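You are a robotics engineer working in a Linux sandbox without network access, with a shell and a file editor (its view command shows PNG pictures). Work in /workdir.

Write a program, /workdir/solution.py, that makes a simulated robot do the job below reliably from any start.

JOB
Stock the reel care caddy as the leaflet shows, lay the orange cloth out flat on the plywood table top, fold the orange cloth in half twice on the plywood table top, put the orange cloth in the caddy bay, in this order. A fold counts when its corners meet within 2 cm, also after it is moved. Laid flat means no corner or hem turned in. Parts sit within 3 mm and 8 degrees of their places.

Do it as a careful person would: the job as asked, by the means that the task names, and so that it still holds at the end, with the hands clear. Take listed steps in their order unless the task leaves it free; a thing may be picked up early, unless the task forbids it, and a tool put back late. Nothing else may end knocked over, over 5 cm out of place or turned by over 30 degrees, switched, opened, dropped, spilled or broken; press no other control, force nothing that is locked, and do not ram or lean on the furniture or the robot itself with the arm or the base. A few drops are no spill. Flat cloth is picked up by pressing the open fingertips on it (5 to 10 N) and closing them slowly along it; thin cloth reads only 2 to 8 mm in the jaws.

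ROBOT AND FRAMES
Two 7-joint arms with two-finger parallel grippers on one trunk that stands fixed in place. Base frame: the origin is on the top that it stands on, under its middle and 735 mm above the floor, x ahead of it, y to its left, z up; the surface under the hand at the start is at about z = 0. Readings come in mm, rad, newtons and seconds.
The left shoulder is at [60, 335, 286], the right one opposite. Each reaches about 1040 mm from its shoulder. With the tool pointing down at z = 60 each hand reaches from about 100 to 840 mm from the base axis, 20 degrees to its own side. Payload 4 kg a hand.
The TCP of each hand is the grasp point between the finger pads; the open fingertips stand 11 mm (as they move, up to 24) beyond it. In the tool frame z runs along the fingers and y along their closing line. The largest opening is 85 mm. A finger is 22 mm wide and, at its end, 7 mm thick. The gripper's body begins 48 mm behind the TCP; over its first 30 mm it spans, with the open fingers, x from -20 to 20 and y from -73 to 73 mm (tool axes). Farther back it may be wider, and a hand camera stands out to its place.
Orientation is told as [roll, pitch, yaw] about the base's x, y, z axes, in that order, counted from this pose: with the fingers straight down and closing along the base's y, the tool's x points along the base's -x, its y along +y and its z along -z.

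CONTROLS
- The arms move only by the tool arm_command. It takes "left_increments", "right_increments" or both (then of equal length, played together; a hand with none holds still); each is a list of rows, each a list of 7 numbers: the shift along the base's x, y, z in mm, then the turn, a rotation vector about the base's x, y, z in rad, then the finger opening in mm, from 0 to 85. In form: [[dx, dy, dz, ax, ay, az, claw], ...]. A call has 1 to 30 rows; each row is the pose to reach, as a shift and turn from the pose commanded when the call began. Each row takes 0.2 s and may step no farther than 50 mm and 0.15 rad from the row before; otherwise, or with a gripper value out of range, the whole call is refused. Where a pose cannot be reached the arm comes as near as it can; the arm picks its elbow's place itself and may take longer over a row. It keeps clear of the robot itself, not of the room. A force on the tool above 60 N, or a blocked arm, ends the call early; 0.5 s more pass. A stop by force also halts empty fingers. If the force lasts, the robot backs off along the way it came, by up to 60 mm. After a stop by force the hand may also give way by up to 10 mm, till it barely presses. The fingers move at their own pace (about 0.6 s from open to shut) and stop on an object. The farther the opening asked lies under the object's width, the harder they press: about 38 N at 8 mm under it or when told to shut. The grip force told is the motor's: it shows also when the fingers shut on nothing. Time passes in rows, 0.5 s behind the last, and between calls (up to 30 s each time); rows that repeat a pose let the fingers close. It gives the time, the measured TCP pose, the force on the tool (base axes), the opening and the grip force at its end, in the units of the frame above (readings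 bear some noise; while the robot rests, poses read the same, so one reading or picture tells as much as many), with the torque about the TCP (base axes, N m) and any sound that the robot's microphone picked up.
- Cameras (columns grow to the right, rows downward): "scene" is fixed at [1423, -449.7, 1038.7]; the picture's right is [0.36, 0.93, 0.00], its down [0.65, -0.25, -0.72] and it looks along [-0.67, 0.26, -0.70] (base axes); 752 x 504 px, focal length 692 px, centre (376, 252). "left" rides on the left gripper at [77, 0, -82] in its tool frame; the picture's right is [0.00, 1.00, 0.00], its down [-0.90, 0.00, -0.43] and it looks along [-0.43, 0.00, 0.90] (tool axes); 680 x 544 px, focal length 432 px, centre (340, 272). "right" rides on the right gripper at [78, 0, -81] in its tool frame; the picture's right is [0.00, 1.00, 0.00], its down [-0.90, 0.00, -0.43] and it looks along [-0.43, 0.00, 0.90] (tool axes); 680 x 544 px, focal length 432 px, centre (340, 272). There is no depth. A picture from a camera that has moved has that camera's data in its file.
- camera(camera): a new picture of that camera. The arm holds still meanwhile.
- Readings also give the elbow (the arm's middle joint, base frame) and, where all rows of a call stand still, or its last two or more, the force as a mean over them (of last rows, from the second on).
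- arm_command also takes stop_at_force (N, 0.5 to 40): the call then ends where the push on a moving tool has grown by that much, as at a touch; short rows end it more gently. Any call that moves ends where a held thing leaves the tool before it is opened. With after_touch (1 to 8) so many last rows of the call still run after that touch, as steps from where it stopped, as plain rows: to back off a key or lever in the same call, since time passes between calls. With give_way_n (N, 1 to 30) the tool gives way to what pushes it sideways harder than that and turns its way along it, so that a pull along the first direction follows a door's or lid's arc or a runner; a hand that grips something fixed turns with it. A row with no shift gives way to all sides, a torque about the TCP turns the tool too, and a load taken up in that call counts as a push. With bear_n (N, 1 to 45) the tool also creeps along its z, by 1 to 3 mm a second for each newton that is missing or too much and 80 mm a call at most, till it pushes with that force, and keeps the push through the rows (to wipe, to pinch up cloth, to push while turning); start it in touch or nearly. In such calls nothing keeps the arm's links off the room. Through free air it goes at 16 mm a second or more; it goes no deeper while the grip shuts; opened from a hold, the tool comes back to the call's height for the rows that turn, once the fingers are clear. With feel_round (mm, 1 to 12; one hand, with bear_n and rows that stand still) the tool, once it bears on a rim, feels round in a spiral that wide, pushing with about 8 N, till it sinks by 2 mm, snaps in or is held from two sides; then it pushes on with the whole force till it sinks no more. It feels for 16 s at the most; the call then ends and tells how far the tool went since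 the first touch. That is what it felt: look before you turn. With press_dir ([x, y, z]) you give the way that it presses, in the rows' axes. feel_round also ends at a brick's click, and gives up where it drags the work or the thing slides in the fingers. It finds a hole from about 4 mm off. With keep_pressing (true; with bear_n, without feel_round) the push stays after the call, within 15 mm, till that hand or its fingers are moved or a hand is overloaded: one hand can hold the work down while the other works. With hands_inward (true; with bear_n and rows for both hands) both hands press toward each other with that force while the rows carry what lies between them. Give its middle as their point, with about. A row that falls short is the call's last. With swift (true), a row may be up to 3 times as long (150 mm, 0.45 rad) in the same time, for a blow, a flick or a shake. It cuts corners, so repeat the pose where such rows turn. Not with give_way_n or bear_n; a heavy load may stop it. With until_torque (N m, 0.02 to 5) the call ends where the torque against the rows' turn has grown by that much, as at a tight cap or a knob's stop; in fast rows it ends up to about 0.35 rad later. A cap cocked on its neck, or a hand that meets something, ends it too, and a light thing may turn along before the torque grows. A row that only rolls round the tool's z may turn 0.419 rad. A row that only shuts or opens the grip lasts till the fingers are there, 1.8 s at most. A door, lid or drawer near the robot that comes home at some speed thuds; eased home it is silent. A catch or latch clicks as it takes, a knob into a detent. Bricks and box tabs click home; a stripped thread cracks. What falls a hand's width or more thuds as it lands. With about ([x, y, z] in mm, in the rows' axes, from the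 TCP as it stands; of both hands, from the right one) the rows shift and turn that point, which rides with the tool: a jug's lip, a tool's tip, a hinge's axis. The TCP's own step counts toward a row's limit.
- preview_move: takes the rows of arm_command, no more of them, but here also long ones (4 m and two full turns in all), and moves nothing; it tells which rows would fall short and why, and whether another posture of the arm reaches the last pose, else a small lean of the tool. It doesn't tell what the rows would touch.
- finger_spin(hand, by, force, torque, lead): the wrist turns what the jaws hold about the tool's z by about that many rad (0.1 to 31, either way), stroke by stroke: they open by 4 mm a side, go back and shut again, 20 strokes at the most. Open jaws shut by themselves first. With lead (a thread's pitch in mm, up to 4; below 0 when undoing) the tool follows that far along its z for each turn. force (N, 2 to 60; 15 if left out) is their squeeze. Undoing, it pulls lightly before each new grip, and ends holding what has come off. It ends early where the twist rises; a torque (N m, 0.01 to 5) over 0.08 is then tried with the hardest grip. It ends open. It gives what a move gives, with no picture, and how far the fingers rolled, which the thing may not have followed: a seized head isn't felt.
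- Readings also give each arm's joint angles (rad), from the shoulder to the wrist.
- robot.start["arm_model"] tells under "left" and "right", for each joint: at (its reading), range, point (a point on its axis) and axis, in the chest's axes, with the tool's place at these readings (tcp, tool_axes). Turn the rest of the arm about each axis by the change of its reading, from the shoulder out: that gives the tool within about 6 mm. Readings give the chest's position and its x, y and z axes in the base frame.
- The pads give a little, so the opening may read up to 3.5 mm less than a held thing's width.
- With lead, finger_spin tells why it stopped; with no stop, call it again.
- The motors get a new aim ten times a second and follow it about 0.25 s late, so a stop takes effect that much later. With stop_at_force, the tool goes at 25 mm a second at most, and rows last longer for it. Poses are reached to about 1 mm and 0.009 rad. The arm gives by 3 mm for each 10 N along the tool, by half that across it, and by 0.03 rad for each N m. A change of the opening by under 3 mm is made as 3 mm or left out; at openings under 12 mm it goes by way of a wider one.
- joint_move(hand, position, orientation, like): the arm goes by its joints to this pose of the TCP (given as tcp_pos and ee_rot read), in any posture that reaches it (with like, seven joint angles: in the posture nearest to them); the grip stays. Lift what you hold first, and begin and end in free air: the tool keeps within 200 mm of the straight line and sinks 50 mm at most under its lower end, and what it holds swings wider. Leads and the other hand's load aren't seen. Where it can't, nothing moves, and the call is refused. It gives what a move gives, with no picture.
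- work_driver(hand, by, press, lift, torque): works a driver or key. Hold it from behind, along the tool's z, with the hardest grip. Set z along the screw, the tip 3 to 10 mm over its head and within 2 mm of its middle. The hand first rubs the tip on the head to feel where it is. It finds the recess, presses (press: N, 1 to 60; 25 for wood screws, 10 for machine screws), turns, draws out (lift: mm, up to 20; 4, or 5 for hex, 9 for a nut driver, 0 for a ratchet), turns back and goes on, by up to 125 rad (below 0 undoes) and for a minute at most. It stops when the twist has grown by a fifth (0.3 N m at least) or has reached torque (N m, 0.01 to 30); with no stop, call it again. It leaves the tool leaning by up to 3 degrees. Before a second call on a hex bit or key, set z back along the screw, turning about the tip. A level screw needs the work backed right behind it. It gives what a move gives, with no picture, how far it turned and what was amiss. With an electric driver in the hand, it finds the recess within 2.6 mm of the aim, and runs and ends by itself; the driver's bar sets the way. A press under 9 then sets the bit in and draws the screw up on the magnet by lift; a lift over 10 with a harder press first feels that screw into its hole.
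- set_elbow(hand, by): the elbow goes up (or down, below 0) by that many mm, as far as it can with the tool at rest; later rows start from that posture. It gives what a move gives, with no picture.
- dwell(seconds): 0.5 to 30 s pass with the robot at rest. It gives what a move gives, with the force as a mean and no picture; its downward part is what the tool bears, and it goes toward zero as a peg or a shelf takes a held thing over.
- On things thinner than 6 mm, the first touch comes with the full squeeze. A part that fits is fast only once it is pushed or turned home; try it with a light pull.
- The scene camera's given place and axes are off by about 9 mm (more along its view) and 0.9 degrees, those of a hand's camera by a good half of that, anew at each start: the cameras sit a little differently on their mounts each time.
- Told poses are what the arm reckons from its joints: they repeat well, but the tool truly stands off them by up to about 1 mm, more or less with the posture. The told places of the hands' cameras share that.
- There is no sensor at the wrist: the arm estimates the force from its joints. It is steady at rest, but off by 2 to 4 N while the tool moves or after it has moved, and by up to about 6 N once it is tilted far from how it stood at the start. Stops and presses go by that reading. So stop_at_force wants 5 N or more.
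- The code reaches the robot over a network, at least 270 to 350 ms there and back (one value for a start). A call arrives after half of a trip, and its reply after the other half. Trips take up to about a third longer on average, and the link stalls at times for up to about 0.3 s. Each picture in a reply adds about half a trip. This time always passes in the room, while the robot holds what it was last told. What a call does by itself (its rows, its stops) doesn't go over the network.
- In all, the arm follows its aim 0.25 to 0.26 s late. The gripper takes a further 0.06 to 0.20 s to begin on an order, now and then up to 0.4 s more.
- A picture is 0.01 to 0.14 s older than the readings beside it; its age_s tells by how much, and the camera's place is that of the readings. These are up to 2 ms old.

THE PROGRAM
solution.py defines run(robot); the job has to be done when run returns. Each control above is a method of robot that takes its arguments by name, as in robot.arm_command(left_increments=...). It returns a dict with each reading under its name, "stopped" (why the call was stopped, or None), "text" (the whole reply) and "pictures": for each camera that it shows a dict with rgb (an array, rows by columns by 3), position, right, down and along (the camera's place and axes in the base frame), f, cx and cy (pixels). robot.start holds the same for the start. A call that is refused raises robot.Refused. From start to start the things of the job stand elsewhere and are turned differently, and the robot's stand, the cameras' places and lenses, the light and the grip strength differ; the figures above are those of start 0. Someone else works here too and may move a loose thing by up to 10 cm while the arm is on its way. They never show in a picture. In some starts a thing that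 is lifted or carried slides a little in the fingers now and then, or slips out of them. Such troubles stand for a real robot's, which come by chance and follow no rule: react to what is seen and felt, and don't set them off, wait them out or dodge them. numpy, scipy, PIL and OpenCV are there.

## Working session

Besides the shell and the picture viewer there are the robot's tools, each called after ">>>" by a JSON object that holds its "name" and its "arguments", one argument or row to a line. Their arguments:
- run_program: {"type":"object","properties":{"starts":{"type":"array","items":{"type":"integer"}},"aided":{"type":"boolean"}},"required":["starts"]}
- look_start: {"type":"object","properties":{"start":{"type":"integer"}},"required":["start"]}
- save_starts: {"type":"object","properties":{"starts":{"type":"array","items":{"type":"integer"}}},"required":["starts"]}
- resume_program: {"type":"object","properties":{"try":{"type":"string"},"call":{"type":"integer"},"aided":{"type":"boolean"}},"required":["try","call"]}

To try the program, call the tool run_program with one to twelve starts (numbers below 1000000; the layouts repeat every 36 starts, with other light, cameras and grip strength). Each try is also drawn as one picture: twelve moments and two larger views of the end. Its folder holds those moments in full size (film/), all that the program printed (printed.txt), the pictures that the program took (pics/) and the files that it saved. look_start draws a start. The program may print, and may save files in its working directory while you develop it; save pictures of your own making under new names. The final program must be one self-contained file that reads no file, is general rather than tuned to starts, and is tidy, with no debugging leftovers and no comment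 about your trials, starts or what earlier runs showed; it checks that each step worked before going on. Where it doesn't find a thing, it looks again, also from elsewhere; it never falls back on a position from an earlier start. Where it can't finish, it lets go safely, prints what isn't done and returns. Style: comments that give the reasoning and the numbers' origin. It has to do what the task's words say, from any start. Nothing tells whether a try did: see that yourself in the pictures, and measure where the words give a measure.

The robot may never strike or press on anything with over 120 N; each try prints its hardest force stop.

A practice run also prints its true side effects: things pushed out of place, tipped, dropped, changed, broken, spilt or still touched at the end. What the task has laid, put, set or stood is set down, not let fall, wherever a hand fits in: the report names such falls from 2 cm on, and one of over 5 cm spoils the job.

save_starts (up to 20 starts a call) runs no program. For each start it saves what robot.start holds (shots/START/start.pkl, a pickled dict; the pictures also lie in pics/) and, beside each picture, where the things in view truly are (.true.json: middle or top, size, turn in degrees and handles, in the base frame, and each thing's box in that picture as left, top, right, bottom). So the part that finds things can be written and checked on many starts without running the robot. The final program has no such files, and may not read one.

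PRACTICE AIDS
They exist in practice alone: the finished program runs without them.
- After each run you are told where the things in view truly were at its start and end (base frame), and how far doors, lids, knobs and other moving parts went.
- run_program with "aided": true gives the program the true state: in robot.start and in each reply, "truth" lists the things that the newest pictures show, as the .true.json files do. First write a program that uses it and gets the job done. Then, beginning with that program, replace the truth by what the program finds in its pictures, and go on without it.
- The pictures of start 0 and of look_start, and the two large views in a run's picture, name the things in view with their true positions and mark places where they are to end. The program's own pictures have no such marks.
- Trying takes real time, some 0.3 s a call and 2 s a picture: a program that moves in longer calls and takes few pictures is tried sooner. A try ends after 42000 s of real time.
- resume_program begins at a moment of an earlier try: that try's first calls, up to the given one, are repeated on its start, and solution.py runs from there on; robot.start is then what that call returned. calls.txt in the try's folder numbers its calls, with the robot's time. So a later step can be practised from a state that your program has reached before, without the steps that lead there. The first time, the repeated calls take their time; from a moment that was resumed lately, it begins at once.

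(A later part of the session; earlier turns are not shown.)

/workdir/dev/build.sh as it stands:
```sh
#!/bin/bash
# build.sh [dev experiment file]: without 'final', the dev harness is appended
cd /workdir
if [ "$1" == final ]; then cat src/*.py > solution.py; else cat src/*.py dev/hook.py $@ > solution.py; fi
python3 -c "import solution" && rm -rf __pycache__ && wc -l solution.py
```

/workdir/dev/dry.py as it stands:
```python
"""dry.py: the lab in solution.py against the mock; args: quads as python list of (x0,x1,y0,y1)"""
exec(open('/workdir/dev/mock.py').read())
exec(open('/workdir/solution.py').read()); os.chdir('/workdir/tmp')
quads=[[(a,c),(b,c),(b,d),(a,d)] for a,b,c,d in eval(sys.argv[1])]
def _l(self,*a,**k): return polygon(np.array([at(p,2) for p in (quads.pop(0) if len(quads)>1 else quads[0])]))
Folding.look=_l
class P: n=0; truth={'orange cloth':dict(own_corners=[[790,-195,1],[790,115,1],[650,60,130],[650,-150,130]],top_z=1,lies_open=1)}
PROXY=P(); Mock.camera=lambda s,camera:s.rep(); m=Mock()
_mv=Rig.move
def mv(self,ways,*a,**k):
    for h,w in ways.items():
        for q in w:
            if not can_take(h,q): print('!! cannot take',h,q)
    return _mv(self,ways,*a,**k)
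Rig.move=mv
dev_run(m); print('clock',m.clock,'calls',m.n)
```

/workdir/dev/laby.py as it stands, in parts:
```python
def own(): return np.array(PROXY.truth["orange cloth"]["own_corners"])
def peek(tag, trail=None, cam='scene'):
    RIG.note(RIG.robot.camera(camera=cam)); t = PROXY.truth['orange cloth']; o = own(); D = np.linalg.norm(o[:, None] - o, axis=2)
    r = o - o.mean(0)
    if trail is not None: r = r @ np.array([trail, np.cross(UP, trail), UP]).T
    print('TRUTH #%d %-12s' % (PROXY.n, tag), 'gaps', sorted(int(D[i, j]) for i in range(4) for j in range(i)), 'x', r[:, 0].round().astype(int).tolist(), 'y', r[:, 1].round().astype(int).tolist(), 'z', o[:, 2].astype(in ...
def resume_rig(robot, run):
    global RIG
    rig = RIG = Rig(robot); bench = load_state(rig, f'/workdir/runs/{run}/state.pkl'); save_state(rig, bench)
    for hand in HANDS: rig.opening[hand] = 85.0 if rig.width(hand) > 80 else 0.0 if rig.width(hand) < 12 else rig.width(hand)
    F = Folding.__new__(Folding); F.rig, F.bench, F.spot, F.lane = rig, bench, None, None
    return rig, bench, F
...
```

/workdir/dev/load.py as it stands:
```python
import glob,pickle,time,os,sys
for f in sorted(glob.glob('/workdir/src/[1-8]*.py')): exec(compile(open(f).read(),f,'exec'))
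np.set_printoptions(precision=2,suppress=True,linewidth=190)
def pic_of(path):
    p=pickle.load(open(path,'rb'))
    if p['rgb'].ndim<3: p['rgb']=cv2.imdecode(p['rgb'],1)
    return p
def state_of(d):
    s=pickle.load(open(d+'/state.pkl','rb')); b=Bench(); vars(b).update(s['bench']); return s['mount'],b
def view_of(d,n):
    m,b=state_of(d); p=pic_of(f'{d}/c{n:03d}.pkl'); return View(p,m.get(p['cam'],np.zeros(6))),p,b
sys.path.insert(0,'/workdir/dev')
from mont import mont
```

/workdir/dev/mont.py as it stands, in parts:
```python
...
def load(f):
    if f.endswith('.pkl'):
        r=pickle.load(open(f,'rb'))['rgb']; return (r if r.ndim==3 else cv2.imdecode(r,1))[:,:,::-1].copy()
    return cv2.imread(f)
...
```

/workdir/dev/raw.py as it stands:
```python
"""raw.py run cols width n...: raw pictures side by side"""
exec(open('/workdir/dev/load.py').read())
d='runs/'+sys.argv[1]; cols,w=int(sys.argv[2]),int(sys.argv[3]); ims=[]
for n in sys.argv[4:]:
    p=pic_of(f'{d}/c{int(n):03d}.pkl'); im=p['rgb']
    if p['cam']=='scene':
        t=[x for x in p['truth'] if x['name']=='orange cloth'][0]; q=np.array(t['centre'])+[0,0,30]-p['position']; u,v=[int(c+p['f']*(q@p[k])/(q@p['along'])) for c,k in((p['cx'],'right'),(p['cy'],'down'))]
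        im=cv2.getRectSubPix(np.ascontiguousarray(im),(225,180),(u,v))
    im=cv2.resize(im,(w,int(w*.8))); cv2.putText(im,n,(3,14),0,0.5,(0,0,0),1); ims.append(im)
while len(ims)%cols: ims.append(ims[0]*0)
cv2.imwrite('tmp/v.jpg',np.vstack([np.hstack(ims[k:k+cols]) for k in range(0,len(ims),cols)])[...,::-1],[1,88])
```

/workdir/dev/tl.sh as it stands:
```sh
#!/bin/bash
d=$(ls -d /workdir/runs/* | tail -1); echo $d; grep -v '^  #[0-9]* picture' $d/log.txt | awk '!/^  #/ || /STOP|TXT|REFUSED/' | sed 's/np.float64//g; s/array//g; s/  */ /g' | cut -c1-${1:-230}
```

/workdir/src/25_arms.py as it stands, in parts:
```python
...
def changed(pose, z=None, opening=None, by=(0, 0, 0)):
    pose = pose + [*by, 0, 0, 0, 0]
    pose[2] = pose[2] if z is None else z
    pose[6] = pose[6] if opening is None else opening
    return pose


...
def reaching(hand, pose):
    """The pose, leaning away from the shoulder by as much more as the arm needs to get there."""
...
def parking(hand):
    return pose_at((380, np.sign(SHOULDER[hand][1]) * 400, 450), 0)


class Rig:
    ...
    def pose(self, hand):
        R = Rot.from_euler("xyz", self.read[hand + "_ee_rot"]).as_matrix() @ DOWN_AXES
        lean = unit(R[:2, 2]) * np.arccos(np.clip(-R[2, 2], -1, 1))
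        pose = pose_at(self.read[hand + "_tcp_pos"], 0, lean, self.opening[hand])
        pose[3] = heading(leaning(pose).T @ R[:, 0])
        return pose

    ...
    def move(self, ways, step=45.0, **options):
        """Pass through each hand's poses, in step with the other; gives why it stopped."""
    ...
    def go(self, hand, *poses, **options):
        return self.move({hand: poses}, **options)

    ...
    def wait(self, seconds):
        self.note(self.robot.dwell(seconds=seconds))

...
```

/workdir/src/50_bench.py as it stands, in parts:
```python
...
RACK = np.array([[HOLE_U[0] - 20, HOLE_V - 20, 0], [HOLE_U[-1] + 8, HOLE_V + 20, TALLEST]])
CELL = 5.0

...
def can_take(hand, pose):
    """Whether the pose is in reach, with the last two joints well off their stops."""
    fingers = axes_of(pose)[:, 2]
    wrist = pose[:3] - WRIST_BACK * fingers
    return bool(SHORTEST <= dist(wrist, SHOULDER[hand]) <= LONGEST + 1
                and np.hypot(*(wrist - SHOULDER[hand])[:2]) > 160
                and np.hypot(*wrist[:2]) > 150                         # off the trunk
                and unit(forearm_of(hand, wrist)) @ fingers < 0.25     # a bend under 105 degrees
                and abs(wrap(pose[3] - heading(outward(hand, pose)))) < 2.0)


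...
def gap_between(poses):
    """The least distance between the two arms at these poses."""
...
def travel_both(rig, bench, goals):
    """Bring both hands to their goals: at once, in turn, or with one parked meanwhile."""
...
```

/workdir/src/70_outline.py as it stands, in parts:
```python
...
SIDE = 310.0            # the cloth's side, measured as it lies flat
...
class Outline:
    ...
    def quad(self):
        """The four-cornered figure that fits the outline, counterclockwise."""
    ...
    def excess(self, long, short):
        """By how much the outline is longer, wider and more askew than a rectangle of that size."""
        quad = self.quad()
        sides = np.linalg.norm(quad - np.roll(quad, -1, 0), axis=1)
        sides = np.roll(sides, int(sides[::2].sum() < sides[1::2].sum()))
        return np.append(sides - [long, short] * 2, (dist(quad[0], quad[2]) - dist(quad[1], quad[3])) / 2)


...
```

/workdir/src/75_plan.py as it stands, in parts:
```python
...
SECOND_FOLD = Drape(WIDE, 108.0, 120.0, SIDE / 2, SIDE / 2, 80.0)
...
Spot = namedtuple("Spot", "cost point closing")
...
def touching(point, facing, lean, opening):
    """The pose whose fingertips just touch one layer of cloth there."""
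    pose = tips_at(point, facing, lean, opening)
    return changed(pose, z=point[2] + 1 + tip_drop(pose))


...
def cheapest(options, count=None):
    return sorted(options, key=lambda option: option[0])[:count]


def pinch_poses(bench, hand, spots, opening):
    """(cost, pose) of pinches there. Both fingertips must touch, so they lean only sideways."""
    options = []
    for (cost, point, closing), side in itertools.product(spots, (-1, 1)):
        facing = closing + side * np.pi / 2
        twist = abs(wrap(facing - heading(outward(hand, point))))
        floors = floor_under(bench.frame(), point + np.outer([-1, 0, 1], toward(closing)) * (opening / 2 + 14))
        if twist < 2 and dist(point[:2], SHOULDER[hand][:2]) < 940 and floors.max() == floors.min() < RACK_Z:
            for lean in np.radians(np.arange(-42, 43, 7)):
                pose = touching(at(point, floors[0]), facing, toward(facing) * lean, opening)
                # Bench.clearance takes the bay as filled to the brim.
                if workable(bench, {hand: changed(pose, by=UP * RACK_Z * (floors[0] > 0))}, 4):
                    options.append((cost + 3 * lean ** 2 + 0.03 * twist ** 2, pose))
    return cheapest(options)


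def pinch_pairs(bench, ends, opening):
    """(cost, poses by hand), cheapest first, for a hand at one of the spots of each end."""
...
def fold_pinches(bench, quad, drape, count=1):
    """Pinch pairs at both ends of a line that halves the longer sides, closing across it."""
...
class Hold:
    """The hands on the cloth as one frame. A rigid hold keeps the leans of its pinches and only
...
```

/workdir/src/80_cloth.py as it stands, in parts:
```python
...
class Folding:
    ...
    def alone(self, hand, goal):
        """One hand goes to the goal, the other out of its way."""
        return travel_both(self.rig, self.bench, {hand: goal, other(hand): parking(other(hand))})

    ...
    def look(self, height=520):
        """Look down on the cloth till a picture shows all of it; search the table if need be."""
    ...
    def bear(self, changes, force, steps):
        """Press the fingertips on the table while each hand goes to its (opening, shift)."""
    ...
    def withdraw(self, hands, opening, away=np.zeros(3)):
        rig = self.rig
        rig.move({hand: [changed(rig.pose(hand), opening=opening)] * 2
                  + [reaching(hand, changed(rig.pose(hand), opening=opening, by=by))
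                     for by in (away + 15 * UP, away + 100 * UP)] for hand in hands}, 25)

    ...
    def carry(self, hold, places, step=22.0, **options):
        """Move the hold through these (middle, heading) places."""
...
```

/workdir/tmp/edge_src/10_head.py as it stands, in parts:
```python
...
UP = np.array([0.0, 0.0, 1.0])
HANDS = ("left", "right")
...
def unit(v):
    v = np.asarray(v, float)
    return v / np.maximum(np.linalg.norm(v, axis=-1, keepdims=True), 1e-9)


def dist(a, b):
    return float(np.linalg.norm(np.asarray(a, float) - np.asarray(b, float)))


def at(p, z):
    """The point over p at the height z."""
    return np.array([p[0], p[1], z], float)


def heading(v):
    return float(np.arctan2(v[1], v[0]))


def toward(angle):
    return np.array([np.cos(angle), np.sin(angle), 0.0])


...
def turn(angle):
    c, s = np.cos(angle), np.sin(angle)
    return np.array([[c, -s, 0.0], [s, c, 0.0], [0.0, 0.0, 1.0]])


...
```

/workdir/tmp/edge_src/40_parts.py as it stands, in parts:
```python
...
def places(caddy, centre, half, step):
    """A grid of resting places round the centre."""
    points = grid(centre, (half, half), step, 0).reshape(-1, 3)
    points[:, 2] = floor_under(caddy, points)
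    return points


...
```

View /workdir/tmp/v.jpg

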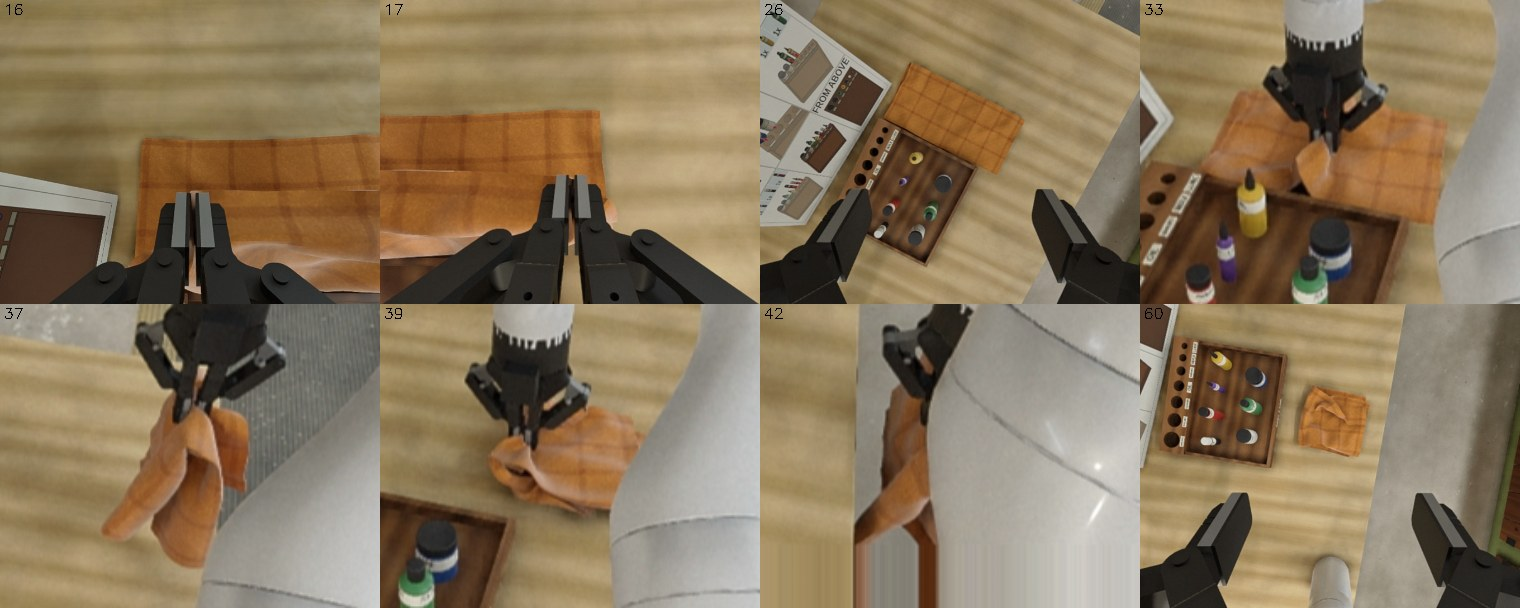

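```bash
cd /workdir; sed -n '54,58p;80,86p' runs/035_start6/calls.txt | cut -c1-100; cat >> dev/laby.py <<'E'
def end_pinches(bench, quad, opening=85.0, inset=50, side=25):
    options = []
    for k in range(4):
        a, b, c, d = np.roll(quad, -k, 0)
        if dist(a, b) > dist(b, c): continue
        along = unit(at(b - a, 0)); inward = np.cross(UP, along)
        ends = [[Spot(0, at(p, 0) + way * side + inward * inset, heading(inward))] for p, way in ((a, along), (b, -along))]
        options += [(cost, poses, a, b) for cost, poses in itertools.islice(pinch_pairs(bench, ends, opening), 3)]
    return cheapest(options)
def pinch_with(F, poses, shift, force=8):
    rig = F.rig; hover = {hand: reaching(hand, changed(pose, by=70 * UP)) for hand, pose in poses.items()}
    print('travel', travel_both(rig, F.bench, {hand: hover.get(hand, parking(hand)) for hand in HANDS}))
    for up, step in ((22, 45), (7, 8)): rig.move({hand: [changed(pose, by=up * UP)] for hand, pose in poses.items()}, step)
    opening = max(pose[6] for pose in poses.values())
    F.bear({hand: (0, shift) for hand in poses}, force, int(opening / 8))
    hold = Hold({hand: rig.pose(hand) for hand in poses})
    rig.move({hand: [changed(rig.pose(hand), by=12 * UP)] for hand in poses}); return hold
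def unpinch(F, hands, opening, shift, force=5):
    rig = F.rig; rig.move({hand: [changed(rig.pose(hand), by=-6 * UP)] for hand in hands}, 8)
    F.bear({hand: (opening, shift) for hand in hands}, force, 8); F.withdraw(hands, opening)
E
cat > dev/l2.py <<'E'
def dev_run(robot):
    rig, bench, F = resume_rig(robot, '033_start6'); F.spot = np.array([665., -28, 0]); X, Y = np.eye(3)[:2]
    ol = F.look(360); peek('fold1'); options = end_pinches(bench, ol.quad())
    for o in options: print(o)
    cost, poses, a, b = options[0]; along = unit(at(b - a, 0)); inward = np.cross(UP, along)
    hold = pinch_with(F, poses, 0 * X); peek('pinched', inward); print(hold.middle, hold.heading, hold.span)
    m0, h0 = hold.middle, hold.heading; end = m0 + inward * 40 + X * 25
    P = lambda s, z: (end + inward * s + UP * z, h0)
    F.carry(hold, [(at(m0, 40), h0), (m0 + inward * 40 + UP * 170, h0), P(-130, 255)]); rig.wait(0.5); peek('hang', inward)
    for h in HANDS: peek('hang', inward, h)
    F.carry(hold, [P(-120, 235), P(-45, 200), P(150, 75), P(120, 70)], step=20)
    for h in HANDS: peek('lower', inward, h)
    o = own(); low = o[np.argsort(o[:, 2])[:2]]; print('low', low)
    corner = a if dist(a, o.mean(0)) < 0 else max((a, b), key=lambda p: p[0]); end2 = at(low.mean(0), 0) + (m0 - at(corner, 0)); print('end2', end2, end)
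    F.carry(hold, [(end2 + inward * s + UP * z, h0) for s, z in ((90, 68), (45, 50), (12, 28), (0, 17))], step=18); peek('laid', inward)
    unpinch(F, HANDS, 85, 0 * X); F.spot = end2 + inward * 30; peek('released', inward)
    ol = F.look(280); peek('fold2', inward); print(ol.excess(SIDE / 2, SIDE / 2), ol.quad())
E
dev/build.sh dev/laby.py dev/l2.py; python3 dev/dry.py "[(586,745,-187,131),(610,770,-150,10)]" | grep -v TRUTH
```

```text
54 172.8 s camera
55 175.0 s arm_command
56 175.4 s camera
57 177.5 s arm_command
58 177.8 s camera
80 226.6 s camera
81 229.7 s arm_command
82 230.1 s camera
83 230.8 s camera
84 234.5 s arm_command
85 236.1 s arm_command
86 237.8 s arm_command
2119 solution.pyTraceback (most recent call last):
  File "/workdir/dev/dry.py", line 16, in <module>
    dev_run(m); print('clock',m.clock,'calls',m.n)
    ~~~~~~~^^^
  File "<string>", line 2107, in dev_run
IndexError: list index out of range
```

```bash
cd /workdir; cat > dev/t41.py <<'E'
exec(open('/workdir/dev/mock.py').read())
m,b=state_of('runs/033_start6')
for x0 in (586,620,660):
  for y in (-200,-137,-70,0,81):
    best=[]
    for hl,hr in ((0,1),(1,0)):
        xs=(x0+25,x0+133)
        L=pinch_poses(b,'left',[Spot(0,np.array([xs[hl],y,0.]),np.pi/2)],85); R=pinch_poses(b,'right',[Spot(0,np.array([xs[hr],y,0.]),np.pi/2)],85)
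        best+=[(-gap_between({'left':l,'right':r}),hl,l[4].round(2),r[4].round(2)) for _,l in L for _,r in R]
    best.sort(); print(x0,y,[(round(-g),'Lnear' if h==0 else 'Rnear',float(a),float(c)) for g,h,a,c in best[:2]], [(round(-g),h,float(a),float(c)) for g,h,a,c in sorted([q for q in best if -q[0]>6],key=lambda q:q[2]**2+q[3]**2)[:1]])
E
python3 dev/t41.py
```

```text
586 -200 [(41, 'Lnear', 0.73, 0.0), (33, 'Lnear', 0.73, 0.12)] [(6, 0, 0.49, 0.0)]
586 -137 [(-12, 'Lnear', 0.37, 0.0), (-19, 'Lnear', 0.37, 0.12)] []
586 -70 [(-12, 'Lnear', 0.37, 0.0), (-19, 'Lnear', 0.37, 0.12)] []
586 0 [(-19, 'Lnear', 0.37, 0.12), (-19, 'Rnear', 0.12, 0.37)] []
586 81 [(-60, 'Lnear', -0.24, 0.61), (-65, 'Lnear', -0.37, 0.49)] []
620 -200 [(33, 'Lnear', 0.73, 0.12), (31, 'Lnear', 0.73, 0.0)] [(20, 0, 0.61, 0.0)]
620 -137 [(16, 'Lnear', 0.61, 0.12), (-1, 'Lnear', 0.61, 0.24)] [(16, 0, 0.61, 0.12)]
620 -70 [(16, 'Lnear', 0.61, 0.12), (-1, 'Lnear', 0.61, 0.24)] [(16, 0, 0.61, 0.12)]
620 0 [(-1, 'Lnear', 0.61, 0.24), (-1, 'Rnear', 0.24, 0.61)] []
620 81 [(-60, 'Lnear', -0.24, 0.61), (-64, 'Lnear', -0.24, 0.73)] []
660 -200 [(32, 'Lnear', 0.73, 0.12), (16, 'Lnear', 0.73, 0.24)] [(32, 0, 0.73, 0.12)]
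660 -137 [(16, 'Lnear', 0.73, 0.24), (-1, 'Lnear', 0.61, 0.24)] [(16, 0, 0.73, 0.24)]
660 -70 [(16, 'Lnear', 0.73, 0.24), (-1, 'Lnear', 0.61, 0.24)] [(16, 0, 0.73, 0.24)]
660 0 [(-7, 'Lnear', 0.73, 0.37), (-7, 'Rnear', 0.37, 0.73)] []
660 81 [(-23, 'Rnear', 0.24, 0.49), (-37, 'Rnear', 0.37, 0.49)] []
```

```bash
cd /workdir; ls shots | head -3; python3 -c "
import pickle,glob
s=pickle.load(open(sorted(glob.glob('shots/*/start.pkl'))[0],'rb'))
for h in ('left','right'):
    m=s['arm_model'][h]; print(h,[(j['at'],j['range']) for j in m['joints']] if 'joints' in m else m)
"; grep '^  #\(6\|8\|18\|28\|30\|36\|41\) ' runs/035_start6/log.txt | cut -c1-260
```

```text
0
1
10
left {'at': [-0.01606, 0.32306, -0.62605, 1.54566, 0.19181, 1.33535, 2.51205], 'range': [[-3.05433, 3.05433], [-2.19911, 2.19911], [-3.05433, 3.05433], [0.03491, 2.53073], [-3.05433, 3.05433], [-2.04204, 2.04204], [-3.05433, 3.05433]], 'point': [[60.0, 330.0, -128.3], [59.9, 335.4, 0.0], [126.6, 342.8, 199.5], [189.9, 338.7, 400.2], [350.2, 214.0, 352.8], [433.3, 153.1, 328.1], [433.1, 152.9, 160.6]], 'axis': [[0.0, 0.0, -1.0], [-0.0161, 0.9999, 0.0], [0.3174, 0.0051, 0.9483], [0.5425, 0.8192, -0.186], [0.7855, -0.5732, -0.2333], [0.5893, 0.8079, -0.0006], [-0.0004, -0.0005, -1.0]], 'slides': [False, False, False, False, False, False, False], 'tcp': [433.0, 152.8, 18.6], 'tool_axes': [[-1.0, 0.0007, 0.0004], [0.0007, 1.0, -0.0005], [-0.0004, -0.0005, -1.0]]}
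right {'at': [-0.08255, 0.3824, -0.7175, 1.66574, 0.26913, 1.19346, 2.44189], 'range': [[-3.05433, 3.05433], [-2.19911, 2.19911], [-3.05433, 3.05433], [0.03491, 2.53073], [-3.05433, 3.05433], [-2.04204, 2.04204], [-3.05433, 3.05433]], 'point': [[60.0, -330.0, -128.3], [59.6, -335.4, 0.0], [137.3, -348.2, 195.2], [212.0, -349.6, 392.0], [357.0, -219.8, 316.9], [432.3, -156.4, 277.9], [432.5, -156.4, 110.4]], 'axis': [[0.0, 0.0, 1.0], [0.0825, 0.9966, 0.0], [-0.3719, 0.0308, -0.9278], [-0.5458, 0.8012, 0.2454], [-0.7122, -0.5979, 0.3678], [-0.6435, 0.7654, -0.002], [-0.0017, 0.0011, 1.0]], 'slides': [False, False, False, False, False, False, False], 'tcp': [432.7, -156.6, -31.6], 'tool_axes': [[-1.0, 0.0007, -0.0017], [0.0007, 1.0, -0.0011], [0.0017, -0.0011, -1.0]]}
  #6 187s/25r   | l [900.   54.   96.4] F[-1 -1  2] w39.9 g0 q3,5,6,7 [ 0.3  0.1  0.6 -0.6] ez429 | r [ 903.3 -203.    95.4] F[0 1 2] w40.5 g0 q3,5,6,7 [ 0.1  0.1  0.6 -0.2] ez460
  #8 191s/34r   | l [899.3  53.4  29.7] F[1 0 1] w39.6 g0 q3,5,6,7 [ 0.3  0.1  0.5 -0.6] ez392 | r [ 903.2 -202.6   29.9] F[1 0 1] w40.5 g0 q3,5,6,7 [ 0.1  0.1  0.5 -0.3] ez424
  #18 214s/223r   | l [718.3  79.9  36.7] F[0 0 2] w2.7 g6 q3,5,6,7 [ 0.6  0.3 -0.1 -1. ] ez503 | r [ 725.7 -139.4   37.3] F[0 1 0] w2.7 g3 q3,5,6,7 [ 0.3  0.3  0.1 -0.7] ez536
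  #28 234s/306r   | l [380.1 400.3 449.9] F[1 0 1] w85.2 g0 q3,5,6,7 [ 0.2 -0.   1.7  0.2] ez706 | r [666.7 -28.1  81.6] F[0 0 0] w85.2 g0 q3,5,6,7 [-0.2  0.1  1.3 -0.5] ez474
  #30 238s/312r   | r [666.4 -27.7  16.9] F[0 0 2] w85.2 g0 q3,5,6,7 [-0.1  0.1  1.2 -0.5] ez446
  #36 253s/406r dwell {'seconds': 0.5}
  #41 268s/548r   | r [ 445.2 -455.5   63.8] F[0 0 0] w3.9 g24 q3,5,6,7 [-0.1  0.1  0.6  0.2] ez636
```

```bash
cd /workdir; grep -n -A32 'def slide' tmp/edge_src/80_cloth.py | cut -c1-170; sed -n '90,140p' tmp/edge_src/77_edge.py
```

```text
def slide_plan(bench, quad, target):
    """(cost, hand, poses) to slide the cloth there under two pressing fingertips, or None."""
    spot = at(quad.mean(0), 0)
    for cost, steps in cheapest(slide_ways(bench, quad, target), 3):
        for lean in (0, 0.2, 0.4, 0.6):
            plans = []
            for hand, facing in itertools.product(HANDS, np.radians(np.arange(-160, 161, 20))):
                poses = (touching(spot + shift + turn(angle) @ axis_of(quad) * 10, facing + angle,
                                  toward(facing + angle) * lean, 60) for shift, angle in steps)
                poses = list(itertools.takewhile(lambda pose: workable(bench, {hand: pose}), poses))
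                if len(poses) == len(steps):
                    twist = max(abs(wrap(pose[3] - heading(outward(hand, pose)))) for pose in poses)
                    plans.append((cost + 2 * lean + 0.1 * twist, hand, poses))
            if plans:
                return cheapest(plans)[0]
    return None


def into_bay(bench, hand):
    """(cost, poses) that lay the hanging cloth in the bay, its fold first; cheapest first."""
    caddy, hang, plans = bench.frame(), SIDE / 2 - DEPTH, []
    for quarter, lean in itertools.product(range(4), LAYING):
        trail, spare = toward(caddy[2] + quarter * np.pi / 2), BAY_HALF[quarter % 2] - SIDE / 4
        # The fold comes down 20 mm inside one wall and is dragged off it.
        first = to_base(caddy, at(BAY_MIDDLE, BAY_Z)) + trail * (BAY_HALF[quarter % 2] - 20)
        drag = min(spare * 2 - 38, 45)
        poses = [clamp(hand, first - trail * back + UP * up, trail, tilt * lean) for back, up, tilt in
                 ((0, hang + 45, 0), (10, hang + 8, 0.3), (35 + drag / 2, hang - 30, 0.6),
                  (hang - 20 + drag, 45, 1), (hang + drag, 18, 1))]
        # The shut fingers and their links clear the wall that they lean over.
        walls = [[changed(pose, by=UP * 20) for pose in poses[-1:]], poses[:-1]]
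        if all_workable(bench, hand, walls[0] + walls[1]) and abs(np.diff(np.unwrap([pose[3] for pose in poses]))).max() < 1:
            plans.append(((LAYING[0] - lean) * 2 - drag / 45, poses))
    return cheapest(plans)
```

```bash
cd /workdir; sed -i 's/and abs(wrap(pose\[3\] - heading(outward(hand, pose)))) < 2.0)/and abs(wrap(pose[3] - heading(outward(hand, pose)))) < TWIST)/; s/^CELL = 5.0/CELL = 5.0\nTWIST = 2.65            # of the camera from the far side; the last joint allows 3.05/' src/50_bench.py; sed -i 's/if twist < 2 and dist/if twist < TWIST and dist/' src/75_plan.py; grep -n "can_take" src/*.py | cut -c1-150; sed -i 's/end = m0 + inward \* 40 + X \* 25/end = m0 - inward * 50 + X * 10/' dev/l2.py; dev/build.sh dev/laby.py dev/l2.py; python3 dev/dry.py "[(586,745,-187,131),(610,770,-150,10)]" | grep -v TRUTH | cut -c1-250
```

```text
src/50_bench.py:23:def can_take(hand, pose):
src/60_stock.py:117:                if can_take(hand, pose) and self.bench.clearance(hand, pose) > 20:
src/60_stock.py:130:            if can_take(hand, pose):
src/60_stock.py:152:            if can_take(hand, pose) and lowest < point[2] + part.radius / 3:
src/60_stock.py:317:                if all(can_take(hand, changed(pose, by=UP * up)) for up in (0, 140)):
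src/75_plan.py:36:    return (all(can_take(hand, pose) and bench.clearance(hand, pose) > margin
2120 solution.pyTraceback (most recent call last):
  File "/workdir/dev/dry.py", line 16, in <module>
    dev_run(m); print('clock',m.clock,'calls',m.n)
    ~~~~~~~^^^
  File "<string>", line 2108, in dev_run
IndexError: list index out of range
```

```bash
cd /workdir; cat > dev/t41.py <<'E'
exec(open('/workdir/dev/mock.py').read())
m,b=state_of('runs/033_start6')
for x0 in (586,620,660):
  for y in (-280,-200,-137,-70,0):
    best=[]
    for hl,hr in ((0,1),(1,0)):
        xs=(x0+25,x0+133)
        L=pinch_poses(b,'left',[Spot(0,np.array([xs[hl],y,0.]),np.pi/2)],85); R=pinch_poses(b,'right',[Spot(0,np.array([xs[hr],y,0.]),np.pi/2)],85)
        best+=[(round(gap_between({'left':l,'right':r})),'LR'[hl]+'near',[round(float(x),2) for x in (*l[3:5],*r[3:5])]) for _,l in L for _,r in R]
    best.sort(); print(x0,y,best[-1:], sorted([q for q in best if q[0]>3],key=lambda q:q[2][1]**2+q[2][3]**2)[:2])
E
python3 dev/t41.py
```

```text
586 -280 [(64, 'Lnear', [3.14, 0.73, 0.0, 0.12])] [(41, 'Lnear', [0.0, 0.73, 0.0, 0.0]), (47, 'Lnear', [3.14, 0.73, 0.0, 0.0])]
586 -200 [(66, 'Lnear', [3.14, 0.73, 0.0, 0.12])] [(6, 'Lnear', [0.0, 0.49, 0.0, 0.0]), (24, 'Lnear', [3.14, 0.49, 0.0, 0.0])]
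586 -137 [(-5, 'Lnear', [3.14, 0.37, 0.0, 0.0])] []
586 -70 [(-9, 'Lnear', [3.14, 0.37, 0.0, 0.0])] []
586 0 [(-16, 'Rnear', [0.0, 0.12, 3.14, 0.37])] []
620 -280 [] []
620 -200 [(60, 'Lnear', [3.14, 0.73, 0.0, 0.12])] [(10, 'Lnear', [3.14, 0.49, 0.0, 0.12]), (6, 'Lnear', [3.14, 0.49, 0.0, 0.24])]
620 -137 [(16, 'Lnear', [0.0, 0.61, 0.0, 0.12])] [(7, 'Lnear', [3.14, 0.49, 0.0, 0.12]), (16, 'Lnear', [0.0, 0.61, 0.0, 0.12])]
620 -70 [(16, 'Lnear', [0.0, 0.61, 0.0, 0.12])] [(16, 'Lnear', [0.0, 0.61, 0.0, 0.12])]
620 0 [(-1, 'Rnear', [0.0, 0.24, 0.0, 0.61])] []
660 -280 [] []
660 -200 [(53, 'Lnear', [3.14, 0.73, 0.0, 0.24])] [(19, 'Lnear', [3.14, 0.61, 0.0, 0.24]), (15, 'Lnear', [3.14, 0.61, 0.0, 0.37])]
660 -137 [(16, 'Lnear', [0.0, 0.73, 0.0, 0.24])] [(16, 'Lnear', [0.0, 0.73, 0.0, 0.24])]
660 -70 [(16, 'Lnear', [0.0, 0.73, 0.0, 0.24])] [(16, 'Lnear', [0.0, 0.73, 0.0, 0.24])]
660 0 [(-7, 'Rnear', [0.0, 0.37, 0.0, 0.73])] []
```

```bash
cd /workdir; cat >> dev/laby.py <<'E'
def lab_slide(F, hand, places, opening=70, force=5):
    rig = F.rig; poses = []
    for p, facing in places:
        poses.append(next(q for q in (touching(at(p, 2), facing, toward(facing) * l, opening) for l in np.arange(0, 0.8, 0.04)) if can_take(hand, q)))
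    print('slide', np.array(poses))
    F.alone(hand, reaching(hand, changed(poses[0], by=60 * UP))); rig.go(hand, changed(poses[0], by=22 * UP)); rig.go(hand, changed(poses[0], by=4 * UP), step=8)
    rig.move({hand: [rig.pose(hand)] * 5 + [changed(q, by=4 * UP) for q in poses[1:]]}, 20, bear_n=force, press_dir=[0, 0, -1])
    print('slid to', rig.pose(hand)); rig.go(hand, changed(rig.pose(hand), by=25 * UP), reaching(hand, changed(rig.pose(hand), by=70 * UP)))
E
python3 - <<'E'
s=open('/workdir/dev/l2.py').read()
s=s.replace("    ol = F.look(360); peek('fold1'); options","    lab_slide(F, 'right', [((666, -28), 1.57), ((695, -110), 1.45), ((735, -110), 0.8), ((765, -60), 0.3), ((770, -10), 0)]); F.spot = np.array([770., -10, 0])\n    ol = F.look(360); peek('fold1'); options")
s=s.replace("end = m0 - inward * 50 + X * 10","end = m0 + inward * 65").replace("corner = a if dist(a, o.mean(0)) < 0 else max((a, b), key=lambda p: p[0]);","corner = min((a, b), key=lambda p: dist(p, tip0));").replace("    hold = pinch_with","    tip0 = min(own(), key=lambda p: dist(p, (a + b) / 2))\n    hold = pinch_with")
open('/workdir/dev/l2.py','w').write(s)
E
dev/build.sh dev/laby.py dev/l2.py; python3 dev/dry.py "[(612,928,-90,70),(610,770,-150,10)]" | grep -v TRUTH | cut -c1-250
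```

```text
2130 solution.py
slide [[ 666.    -28.     18.68    1.57    0.      0.     70.  ]
 [ 695.   -110.     18.68    1.45    0.      0.     70.  ]
 [ 735.   -110.     18.68    0.8     0.      0.     70.  ]
 [ 768.89  -58.8    20.23    0.3     0.15    0.05   70.  ]
 [ 771.06  -10.     21.11    0.      0.28    0.     70.  ]]
!! cannot take right [ 735.   -110.     22.68    0.8     0.      0.     70.  ]
slid to [771.06 -10.    25.11  -0.     0.28   0.    70.  ]
(np.float64(0.331026004821957), {'left': array([662.  ,  41.47,  13.26,   1.57,  -0.  ,  -0.12,  85.  ]), 'right': array([662.  , -61.47,  13.26,  -1.57,   0.  ,   0.12,  85.  ])}, array([612.,  70.,   2.]), array([612., -90.,   2.]))
(np.float64(0.42058352623924933), {'left': array([662.  ,  45.  ,  12.  ,   1.57,   0.  ,   0.  ,  85.  ]), 'right': array([662.  , -63.04,  14.33,  -1.57,   0.  ,   0.24,  85.  ])}, array([612.,  70.,   2.]), array([612., -90.,   2.]))
(np.float64(0.42058352623924933), {'left': array([662.  ,  43.04,  14.33,   1.57,  -0.  ,  -0.24,  85.  ]), 'right': array([662.  , -65.  ,  12.  ,  -1.57,   0.  ,   0.  ,  85.  ])}, array([612.,  70.,   2.]), array([612., -90.,   2.]))
travel True
[662. -10.   0.] -1.5707963277824333 109.99999991998948
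low [[ 790 -195    1]
 [ 790  115    1]]
end2 [ 840. -120.    0.] [727. -10.   0.]
[5. 5. 5. 5. 0.] [[ 610.   10.    2.]
 [ 610. -150.    2.]
 [ 770. -150.    2.]
 [ 770.   10.    2.]]
clock 51.699999999999996 calls 16
```

>>> {"name": "resume_program", "arguments": {
  "try": "035_start6",
  "call": 83,
  "aided": true
}}

```text
start 6: the program ran to its end; ended at 311 s after 35 calls; force stops 0; side effects: none; picture: runs/036_start6/film.png
truly, at the start (base frame, mm): grease jar middle [515.0, -77.0, 32.0], turned 42.0 degrees; polish jar middle [375.0, -77.0, 36.0], turned -42.0 degrees; cleaner bottle middle [445.0, -80.0, 52.0], turned 0.0 degrees; reel oil bottle middle [540.0, 8.0, 49.0], turned 57.0 degrees; swab tube middle [413.0, 6.0, 49.0], turned -19.0 degrees; wax stick middle [350.0, 3.0, 40.0], turned -57.0 degrees; graphite tube middle [477.0, 10.0, 46.0], turned 19.0 degrees; orange cloth middle [926.0, 34.0, 25.0], its own corners [[885.0, -52.0, 20.0], [950.0, -12.0, 3.0], [981.0, -16.0, 15.0], [807.0, 85.0, 1.0]], 24% lying open; plywood table top top [445.0, -2.0, 0.0], turned 0.0 degrees; caddy bay top [445.0, -28.0, 8.0], turned 0.0 degrees; caddy leaflet middle [471.0, 262.0, 133.0], turned -5.0 degrees; reel care caddy middle [445.0, -2.0, 14.0], turned 0.0 degrees
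truly, at the end (base frame, mm): grease jar middle [515.0, -77.0, 32.0], turned 42.0 degrees; polish jar middle [375.0, -77.0, 36.0], turned -42.0 degrees; cleaner bottle middle [445.0, -80.0, 52.0], turned 0.0 degrees; reel oil bottle middle [540.0, 8.0, 49.0], turned 57.0 degrees; swab tube middle [413.0, 6.0, 49.0], turned -19.0 degrees; wax stick middle [350.0, 3.0, 40.0], turned -57.0 degrees; graphite tube middle [477.0, 10.0, 46.0], turned 19.0 degrees; orange cloth middle [758.0, 13.0, 10.0], its own corners [[760.0, -56.0, 3.0], [714.0, -90.0, 1.0], [664.0, -49.0, 5.0], [802.0, -34.0, 3.0]], 27% lying open; plywood table top top [445.0, -2.0, 0.0], turned 0.0 degrees; caddy bay top [445.0, -28.0, 8.0], turned 0.0 degrees
```

```bash
cd /workdir; dev/tl.sh
```

```text
/workdir/runs/036_start6
slide [[ 666. -28. 18.68 1.57 0. 0. 70. ]
 [ 695. -110. 18.68 1.45 0. 0. 70. ]
 [ 735. -110. 18.68 0.8 0. 0. 70. ]
 [ 768.89 -58.8 20.23 0.3 0.15 0.05 70. ]
 [ 771.06 -10. 21.11 0. 0.28 0. 70. ]]
slid to [771.7 -11. 19.4 0.01 0.28 0. 70. ]
TRUTH #10 fold1 gaps [2, 8, 299, 301, 305, 307] x [-151, 147, 153, -149] y [-23, 22, 24, -24] z [2, 6, 1, 1] at [791.0, -94.0] top 12.0 open 0.51 w [85.2, 85.2]
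((0.42315183571597603), {'left': ([665.24, 20.75, 12. , 1.76, 0. , 0. , 85. ]), 'right': ([684.3 , -79.49, 14.33, -1.38, -0.05, 0.24, 85. ])}, ([611.45, 35.97, 2. ]), ([ 640.21, -115.32, 2. ]))
((0.42315183571597603), {'left': ([665.6 , 18.83, 14.33, 1.76, 0.05, -0.24, 85. ]), 'right': ([684.66, -81.41, 12. , -1.38, 0. , 0. , 85. ])}, ([611.45, 35.97, 2. ]), ([ 640.21, -115.32, 2. ]))
((0.4679305964246222), {'left': ([665.9 , 17.28, 13.26, 1.76, 0.02, -0.12, 85. ]), 'right': ([684.3 , -79.49, 14.33, -1.38, -0.05, 0.24, 85. ])}, ([611.45, 35.97, 2. ]), ([ 640.21, -115.32, 2. ]))
travel True
TRUTH #16 pinched gaps [2, 8, 237, 238, 244, 245] x [-120, 118, 124, -121] y [1, -1, 0, 0] z [3, 7, 2, 1] at [788.0, -86.0] top 44.0 open 0.39 w [5.1, 11.7]
[676.38 -30.48 0. ] -1.3875818610071646 101.29422625416963
TRUTH #19 hang gaps [31, 43, 183, 205, 210, 234] x [-6, 15, 5, -14] y [-15, -9, 27, -3] z [241, 32, 11, 213] at [619.0, -101.0] top 288.0 open 0.07 w [5.1, 11.7]
TRUTH #20 hang gaps [31, 41, 183, 204, 209, 233] x [-5, 13, 5, -13] y [-15, -9, 27, -3] z [241, 32, 11, 213] at [618.0, -101.0] top 289.0 open 0.07 w [5.1, 11.7]
TRUTH #21 hang gaps [31, 41, 183, 204, 209, 234] x [-5, 13, 6, -13] y [-15, -9, 26, -3] z [241, 32, 11, 213] at [618.0, -101.0] top 289.0 open 0.07 w [5.1, 11.7]
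TRUTH #23 lower gaps [35, 48, 134, 143, 164, 175] x [73, -60, -87, 73] y [-18, -10, 30, -2] z [54, 1, 1, 22] at [783.0, -63.0] top 103.0 open 0.3 w [4.8, 9.6]
TRUTH #24 lower gaps [35, 48, 134, 144, 164, 176] x [74, -60, -87, 73] y [-18, -10, 30, -2] z [54, 1, 1, 22] at [783.0, -63.0] top 103.0 open 0.3 w [4.8, 9.6]
low [[726. -84. 1.]
 [692. -50. 1.]]
end2 [745.16 17.83 0. ] [740.23 -18.34 0. ]
TRUTH #26 laid gaps [41, 48, 49, 64, 87, 110] x [12, -16, -53, 57] y [2, -28, 5, 20] z [4, 1, 1, 3] at [751.0, -54.0] top 53.0 open 0.24 w [4.8, 9.6]
TRUTH #30 released gaps [47, 57, 64, 96, 104, 138] x [25, -27, -68, 70] y [-3, -28, 21, 10] z [3, 1, 5, 3] at [735.0, -57.0] top 39.0 open 0.27 w [85.2, 84.9]
TRUTH #35 fold2 gaps [47, 57, 64, 96, 104, 138] x [25, -27, -68, 70] y [-3, -28, 21, 10] z [3, 1, 5, 3] at [735.0, -57.0] top 39.0 open 0.27 w [85.2, 84.9]
[ 22.75 29.51 8.04 -11.68 -14.02] [[676.96 81.95 2. ]
 [663.4 -95.28 2. ]
 [844.87 -61.9 2. ]
 [819.24 99.12 2. ]]
```

```bash
cd /workdir; python3 dev/raw.py 036_start6 4 380 9 16 19 20 21 23 24 34; grep '^  #1[1-5] ' runs/036_start6/log.txt | cut -c1-300
```

```text
  #11 259s/78r   | l [665.4  20.2  81.2] F[ 0 -2  1] w85.2 g0 q3,5,6,7 [ 0.3 -0.2  1.3 -2.1] ez468 | r [684.1 -79.   84.1] F[2 0 2] w85.2 g0 q3,5,6,7 [-0.  -0.3  1.2 -1.6] ez493
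  #12 260s/81r   | l [664.8  20.6  34.7] F[ 0 -1  1] w85.2 g0 q3,5,6,7 [ 0.3 -0.2  1.2 -2.1] ez454 | r [684.6 -79.6  35.8] F[0 0 2] w85.2 g0 q3,5,6,7 [-0.  -0.3  1.1 -1.5] ez470
  #13 262s/86r   | l [665.7  22.2  17.7] F[-1 -1  0] w85.2 g0 q3,5,6,7 [ 0.3 -0.3  1.2 -2.1] ez443 | r [684.3 -79.1  21.7] F[0 0 2] w85.2 g0 q3,5,6,7 [-0.  -0.3  1.1 -1.5] ez464
  #14 267s/121r  {'bear_n': 8, 'press_dir': [0, 0, -1]} | l [667.   19.2  26.6] F[ 1 -2  6] w5.1 g16 q3,5,6,7 [ 0.3 -0.3  1.2 -2.1] ez448 | r [685.1 -78.3  28.6] F[-3  0  8] w11.7 g23 q3,5,6,7 [ 0.  -0.3  1.1 -1.5] ez467
  #15 268s/134r   | l [666.3  20.1  34.3] F[ 2 -2  1] w5.1 g16 q3,5,6,7 [ 0.3 -0.2  1.2 -2.1] ez450 | r [684.2 -78.5  35.6] F[0 2 0] w11.7 g23 q3,5,6,7 [ 0.  -0.3  1.1 -1.5] ez471
```

View /workdir/tmp/v.jpg

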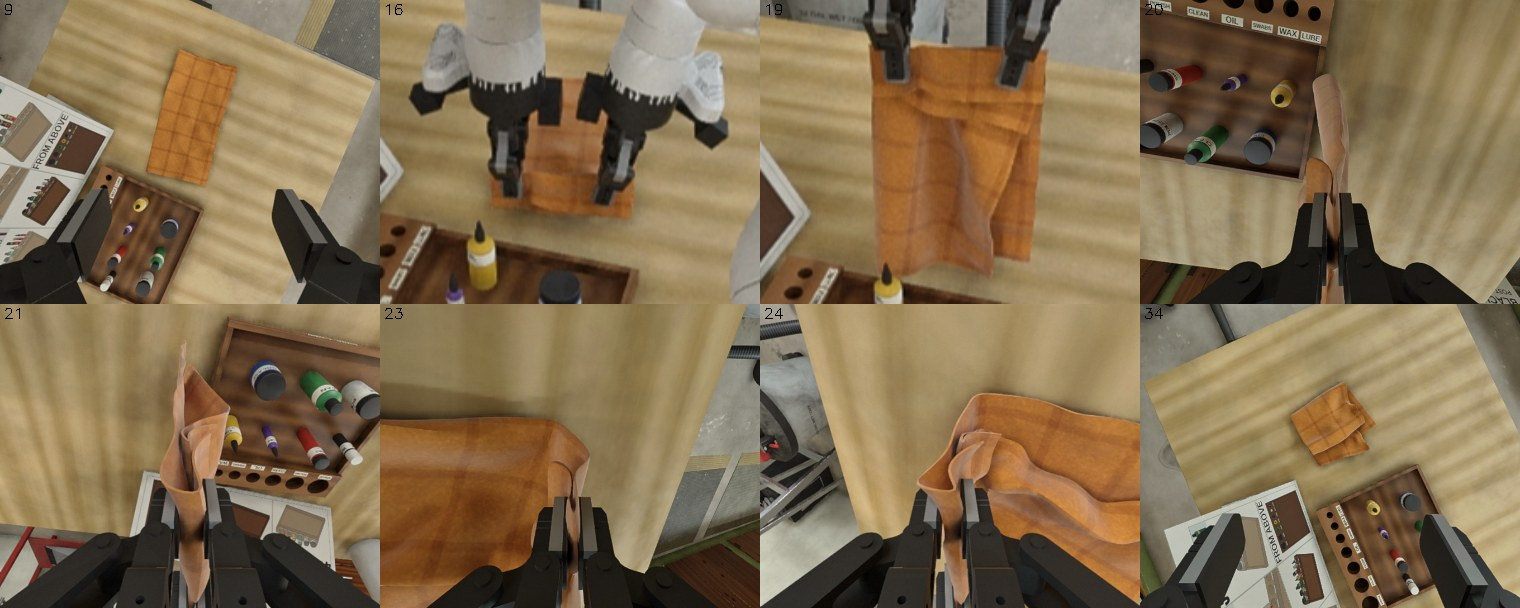

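```bash
cd /workdir; cat >> dev/laby.py <<'E'
def nodded(F, hold, places, step=18):
    """places: (middle, heading, nod vector)"""
    base = hold.leans; stations = []
    for p, a, nod in places:
        hold.leans = [l + turn(-a) @ nod for l in base]; stations.append(hold.poses(p, a))
    hold.leans = base; r = F.rig.move({h: [s[h] for s in stations] for h in hold.hands}, step); hold.middle, hold.heading = places[-1][:2]
    if r: print('nodded stop', r)
E
cat > dev/l3.py <<'E'
def dev_run(robot):
    rig, bench, F = resume_rig(robot, '033_start6'); X, Y = np.eye(3)[:2]
    lab_slide(F, 'right', [((666, -28), 1.57), ((690, -200), 1.45), ((690, -230), 0.4), ((640, -250), -0.1), ((570, -255), -0.17)]); F.spot = np.array([570., -255, 0])
    ol = F.look(360); peek('fold1', X); options = fold_pinches(bench, ol.quad(), SECOND_FOLD, 2); print(options[0])
    hold = pinch_with(F, options[0][1], 0 * X); peek('pinched', X); hd = -np.pi / 2
    F.carry(hold, [(at(hold.middle, z), hold.heading) for z in (40, 160)])
    end = np.array([640., -190, 0]); P = lambda s, z, nod=0: (end + X * s + UP * z, hd, X * nod)
    for kind in ('plain', 'shallow', 'plain'):
        nodded(F, hold, [P(200, 150)], 25); rig.wait(0.5); peek('hang', X)
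        if kind == 'plain': nodded(F, hold, [P(150, 98), P(65, 40), P(30, 18)])
        else: nodded(F, hold, [P(190, 125), P(90, 90), P(45, 40), P(25, 18)])
        peek(kind, X)
        nodded(F, hold, [P(15, 30, 0.5), P(0, 34, 1.05)]); peek(' nodded', X)
        nodded(F, hold, [P(5, 25, 0.5), P(12, 14)]); peek(' back', X)
        if kind == 'plain' and 'again' in locals(): break
        again = 1; nodded(F, hold, [P(50, 70), P(110, 160)], 25)
    F.withdraw(HANDS, 42, -12 * X); F.spot = end + 60 * X; ol = F.look(280); peek('fold2', X); print(ol.excess(SIDE / 2, SIDE / 2), ol.quad())
E
dev/build.sh dev/laby.py dev/l3.py; python3 dev/dry.py "[(412,728,-335,-175),(610,770,-150,10)]" | grep -v TRUTH | cut -c1-250
```

```text
2135 solution.py
slide [[ 666.    -28.     18.68    1.57    0.      0.     70.  ]
 [ 690.   -200.     18.68    1.45    0.      0.     70.  ]
 [ 690.   -230.     18.68    0.4     0.      0.     70.  ]
 [ 640.   -250.     18.68   -0.1     0.      0.     70.  ]
 [ 570.   -255.     18.68   -0.17    0.      0.     70.  ]]
slid to [ 570.   -255.     22.68   -0.17    0.      0.     70.  ]
(np.float64(0.4272883901703791), {'left': array([ 570.  , -200.46,   14.33,    1.57,   -0.  ,   -0.24,   85.  ]), 'right': array([ 570.  , -311.5 ,   12.  ,   -1.57,    0.  ,    0.  ,   85.  ])})
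travel True
[5. 5. 5. 5. 0.] [[ 610.   10.    2.]
 [ 610. -150.    2.]
 [ 770. -150.    2.]
 [ 770.   10.    2.]]
clock 80.20000000000002 calls 27
```

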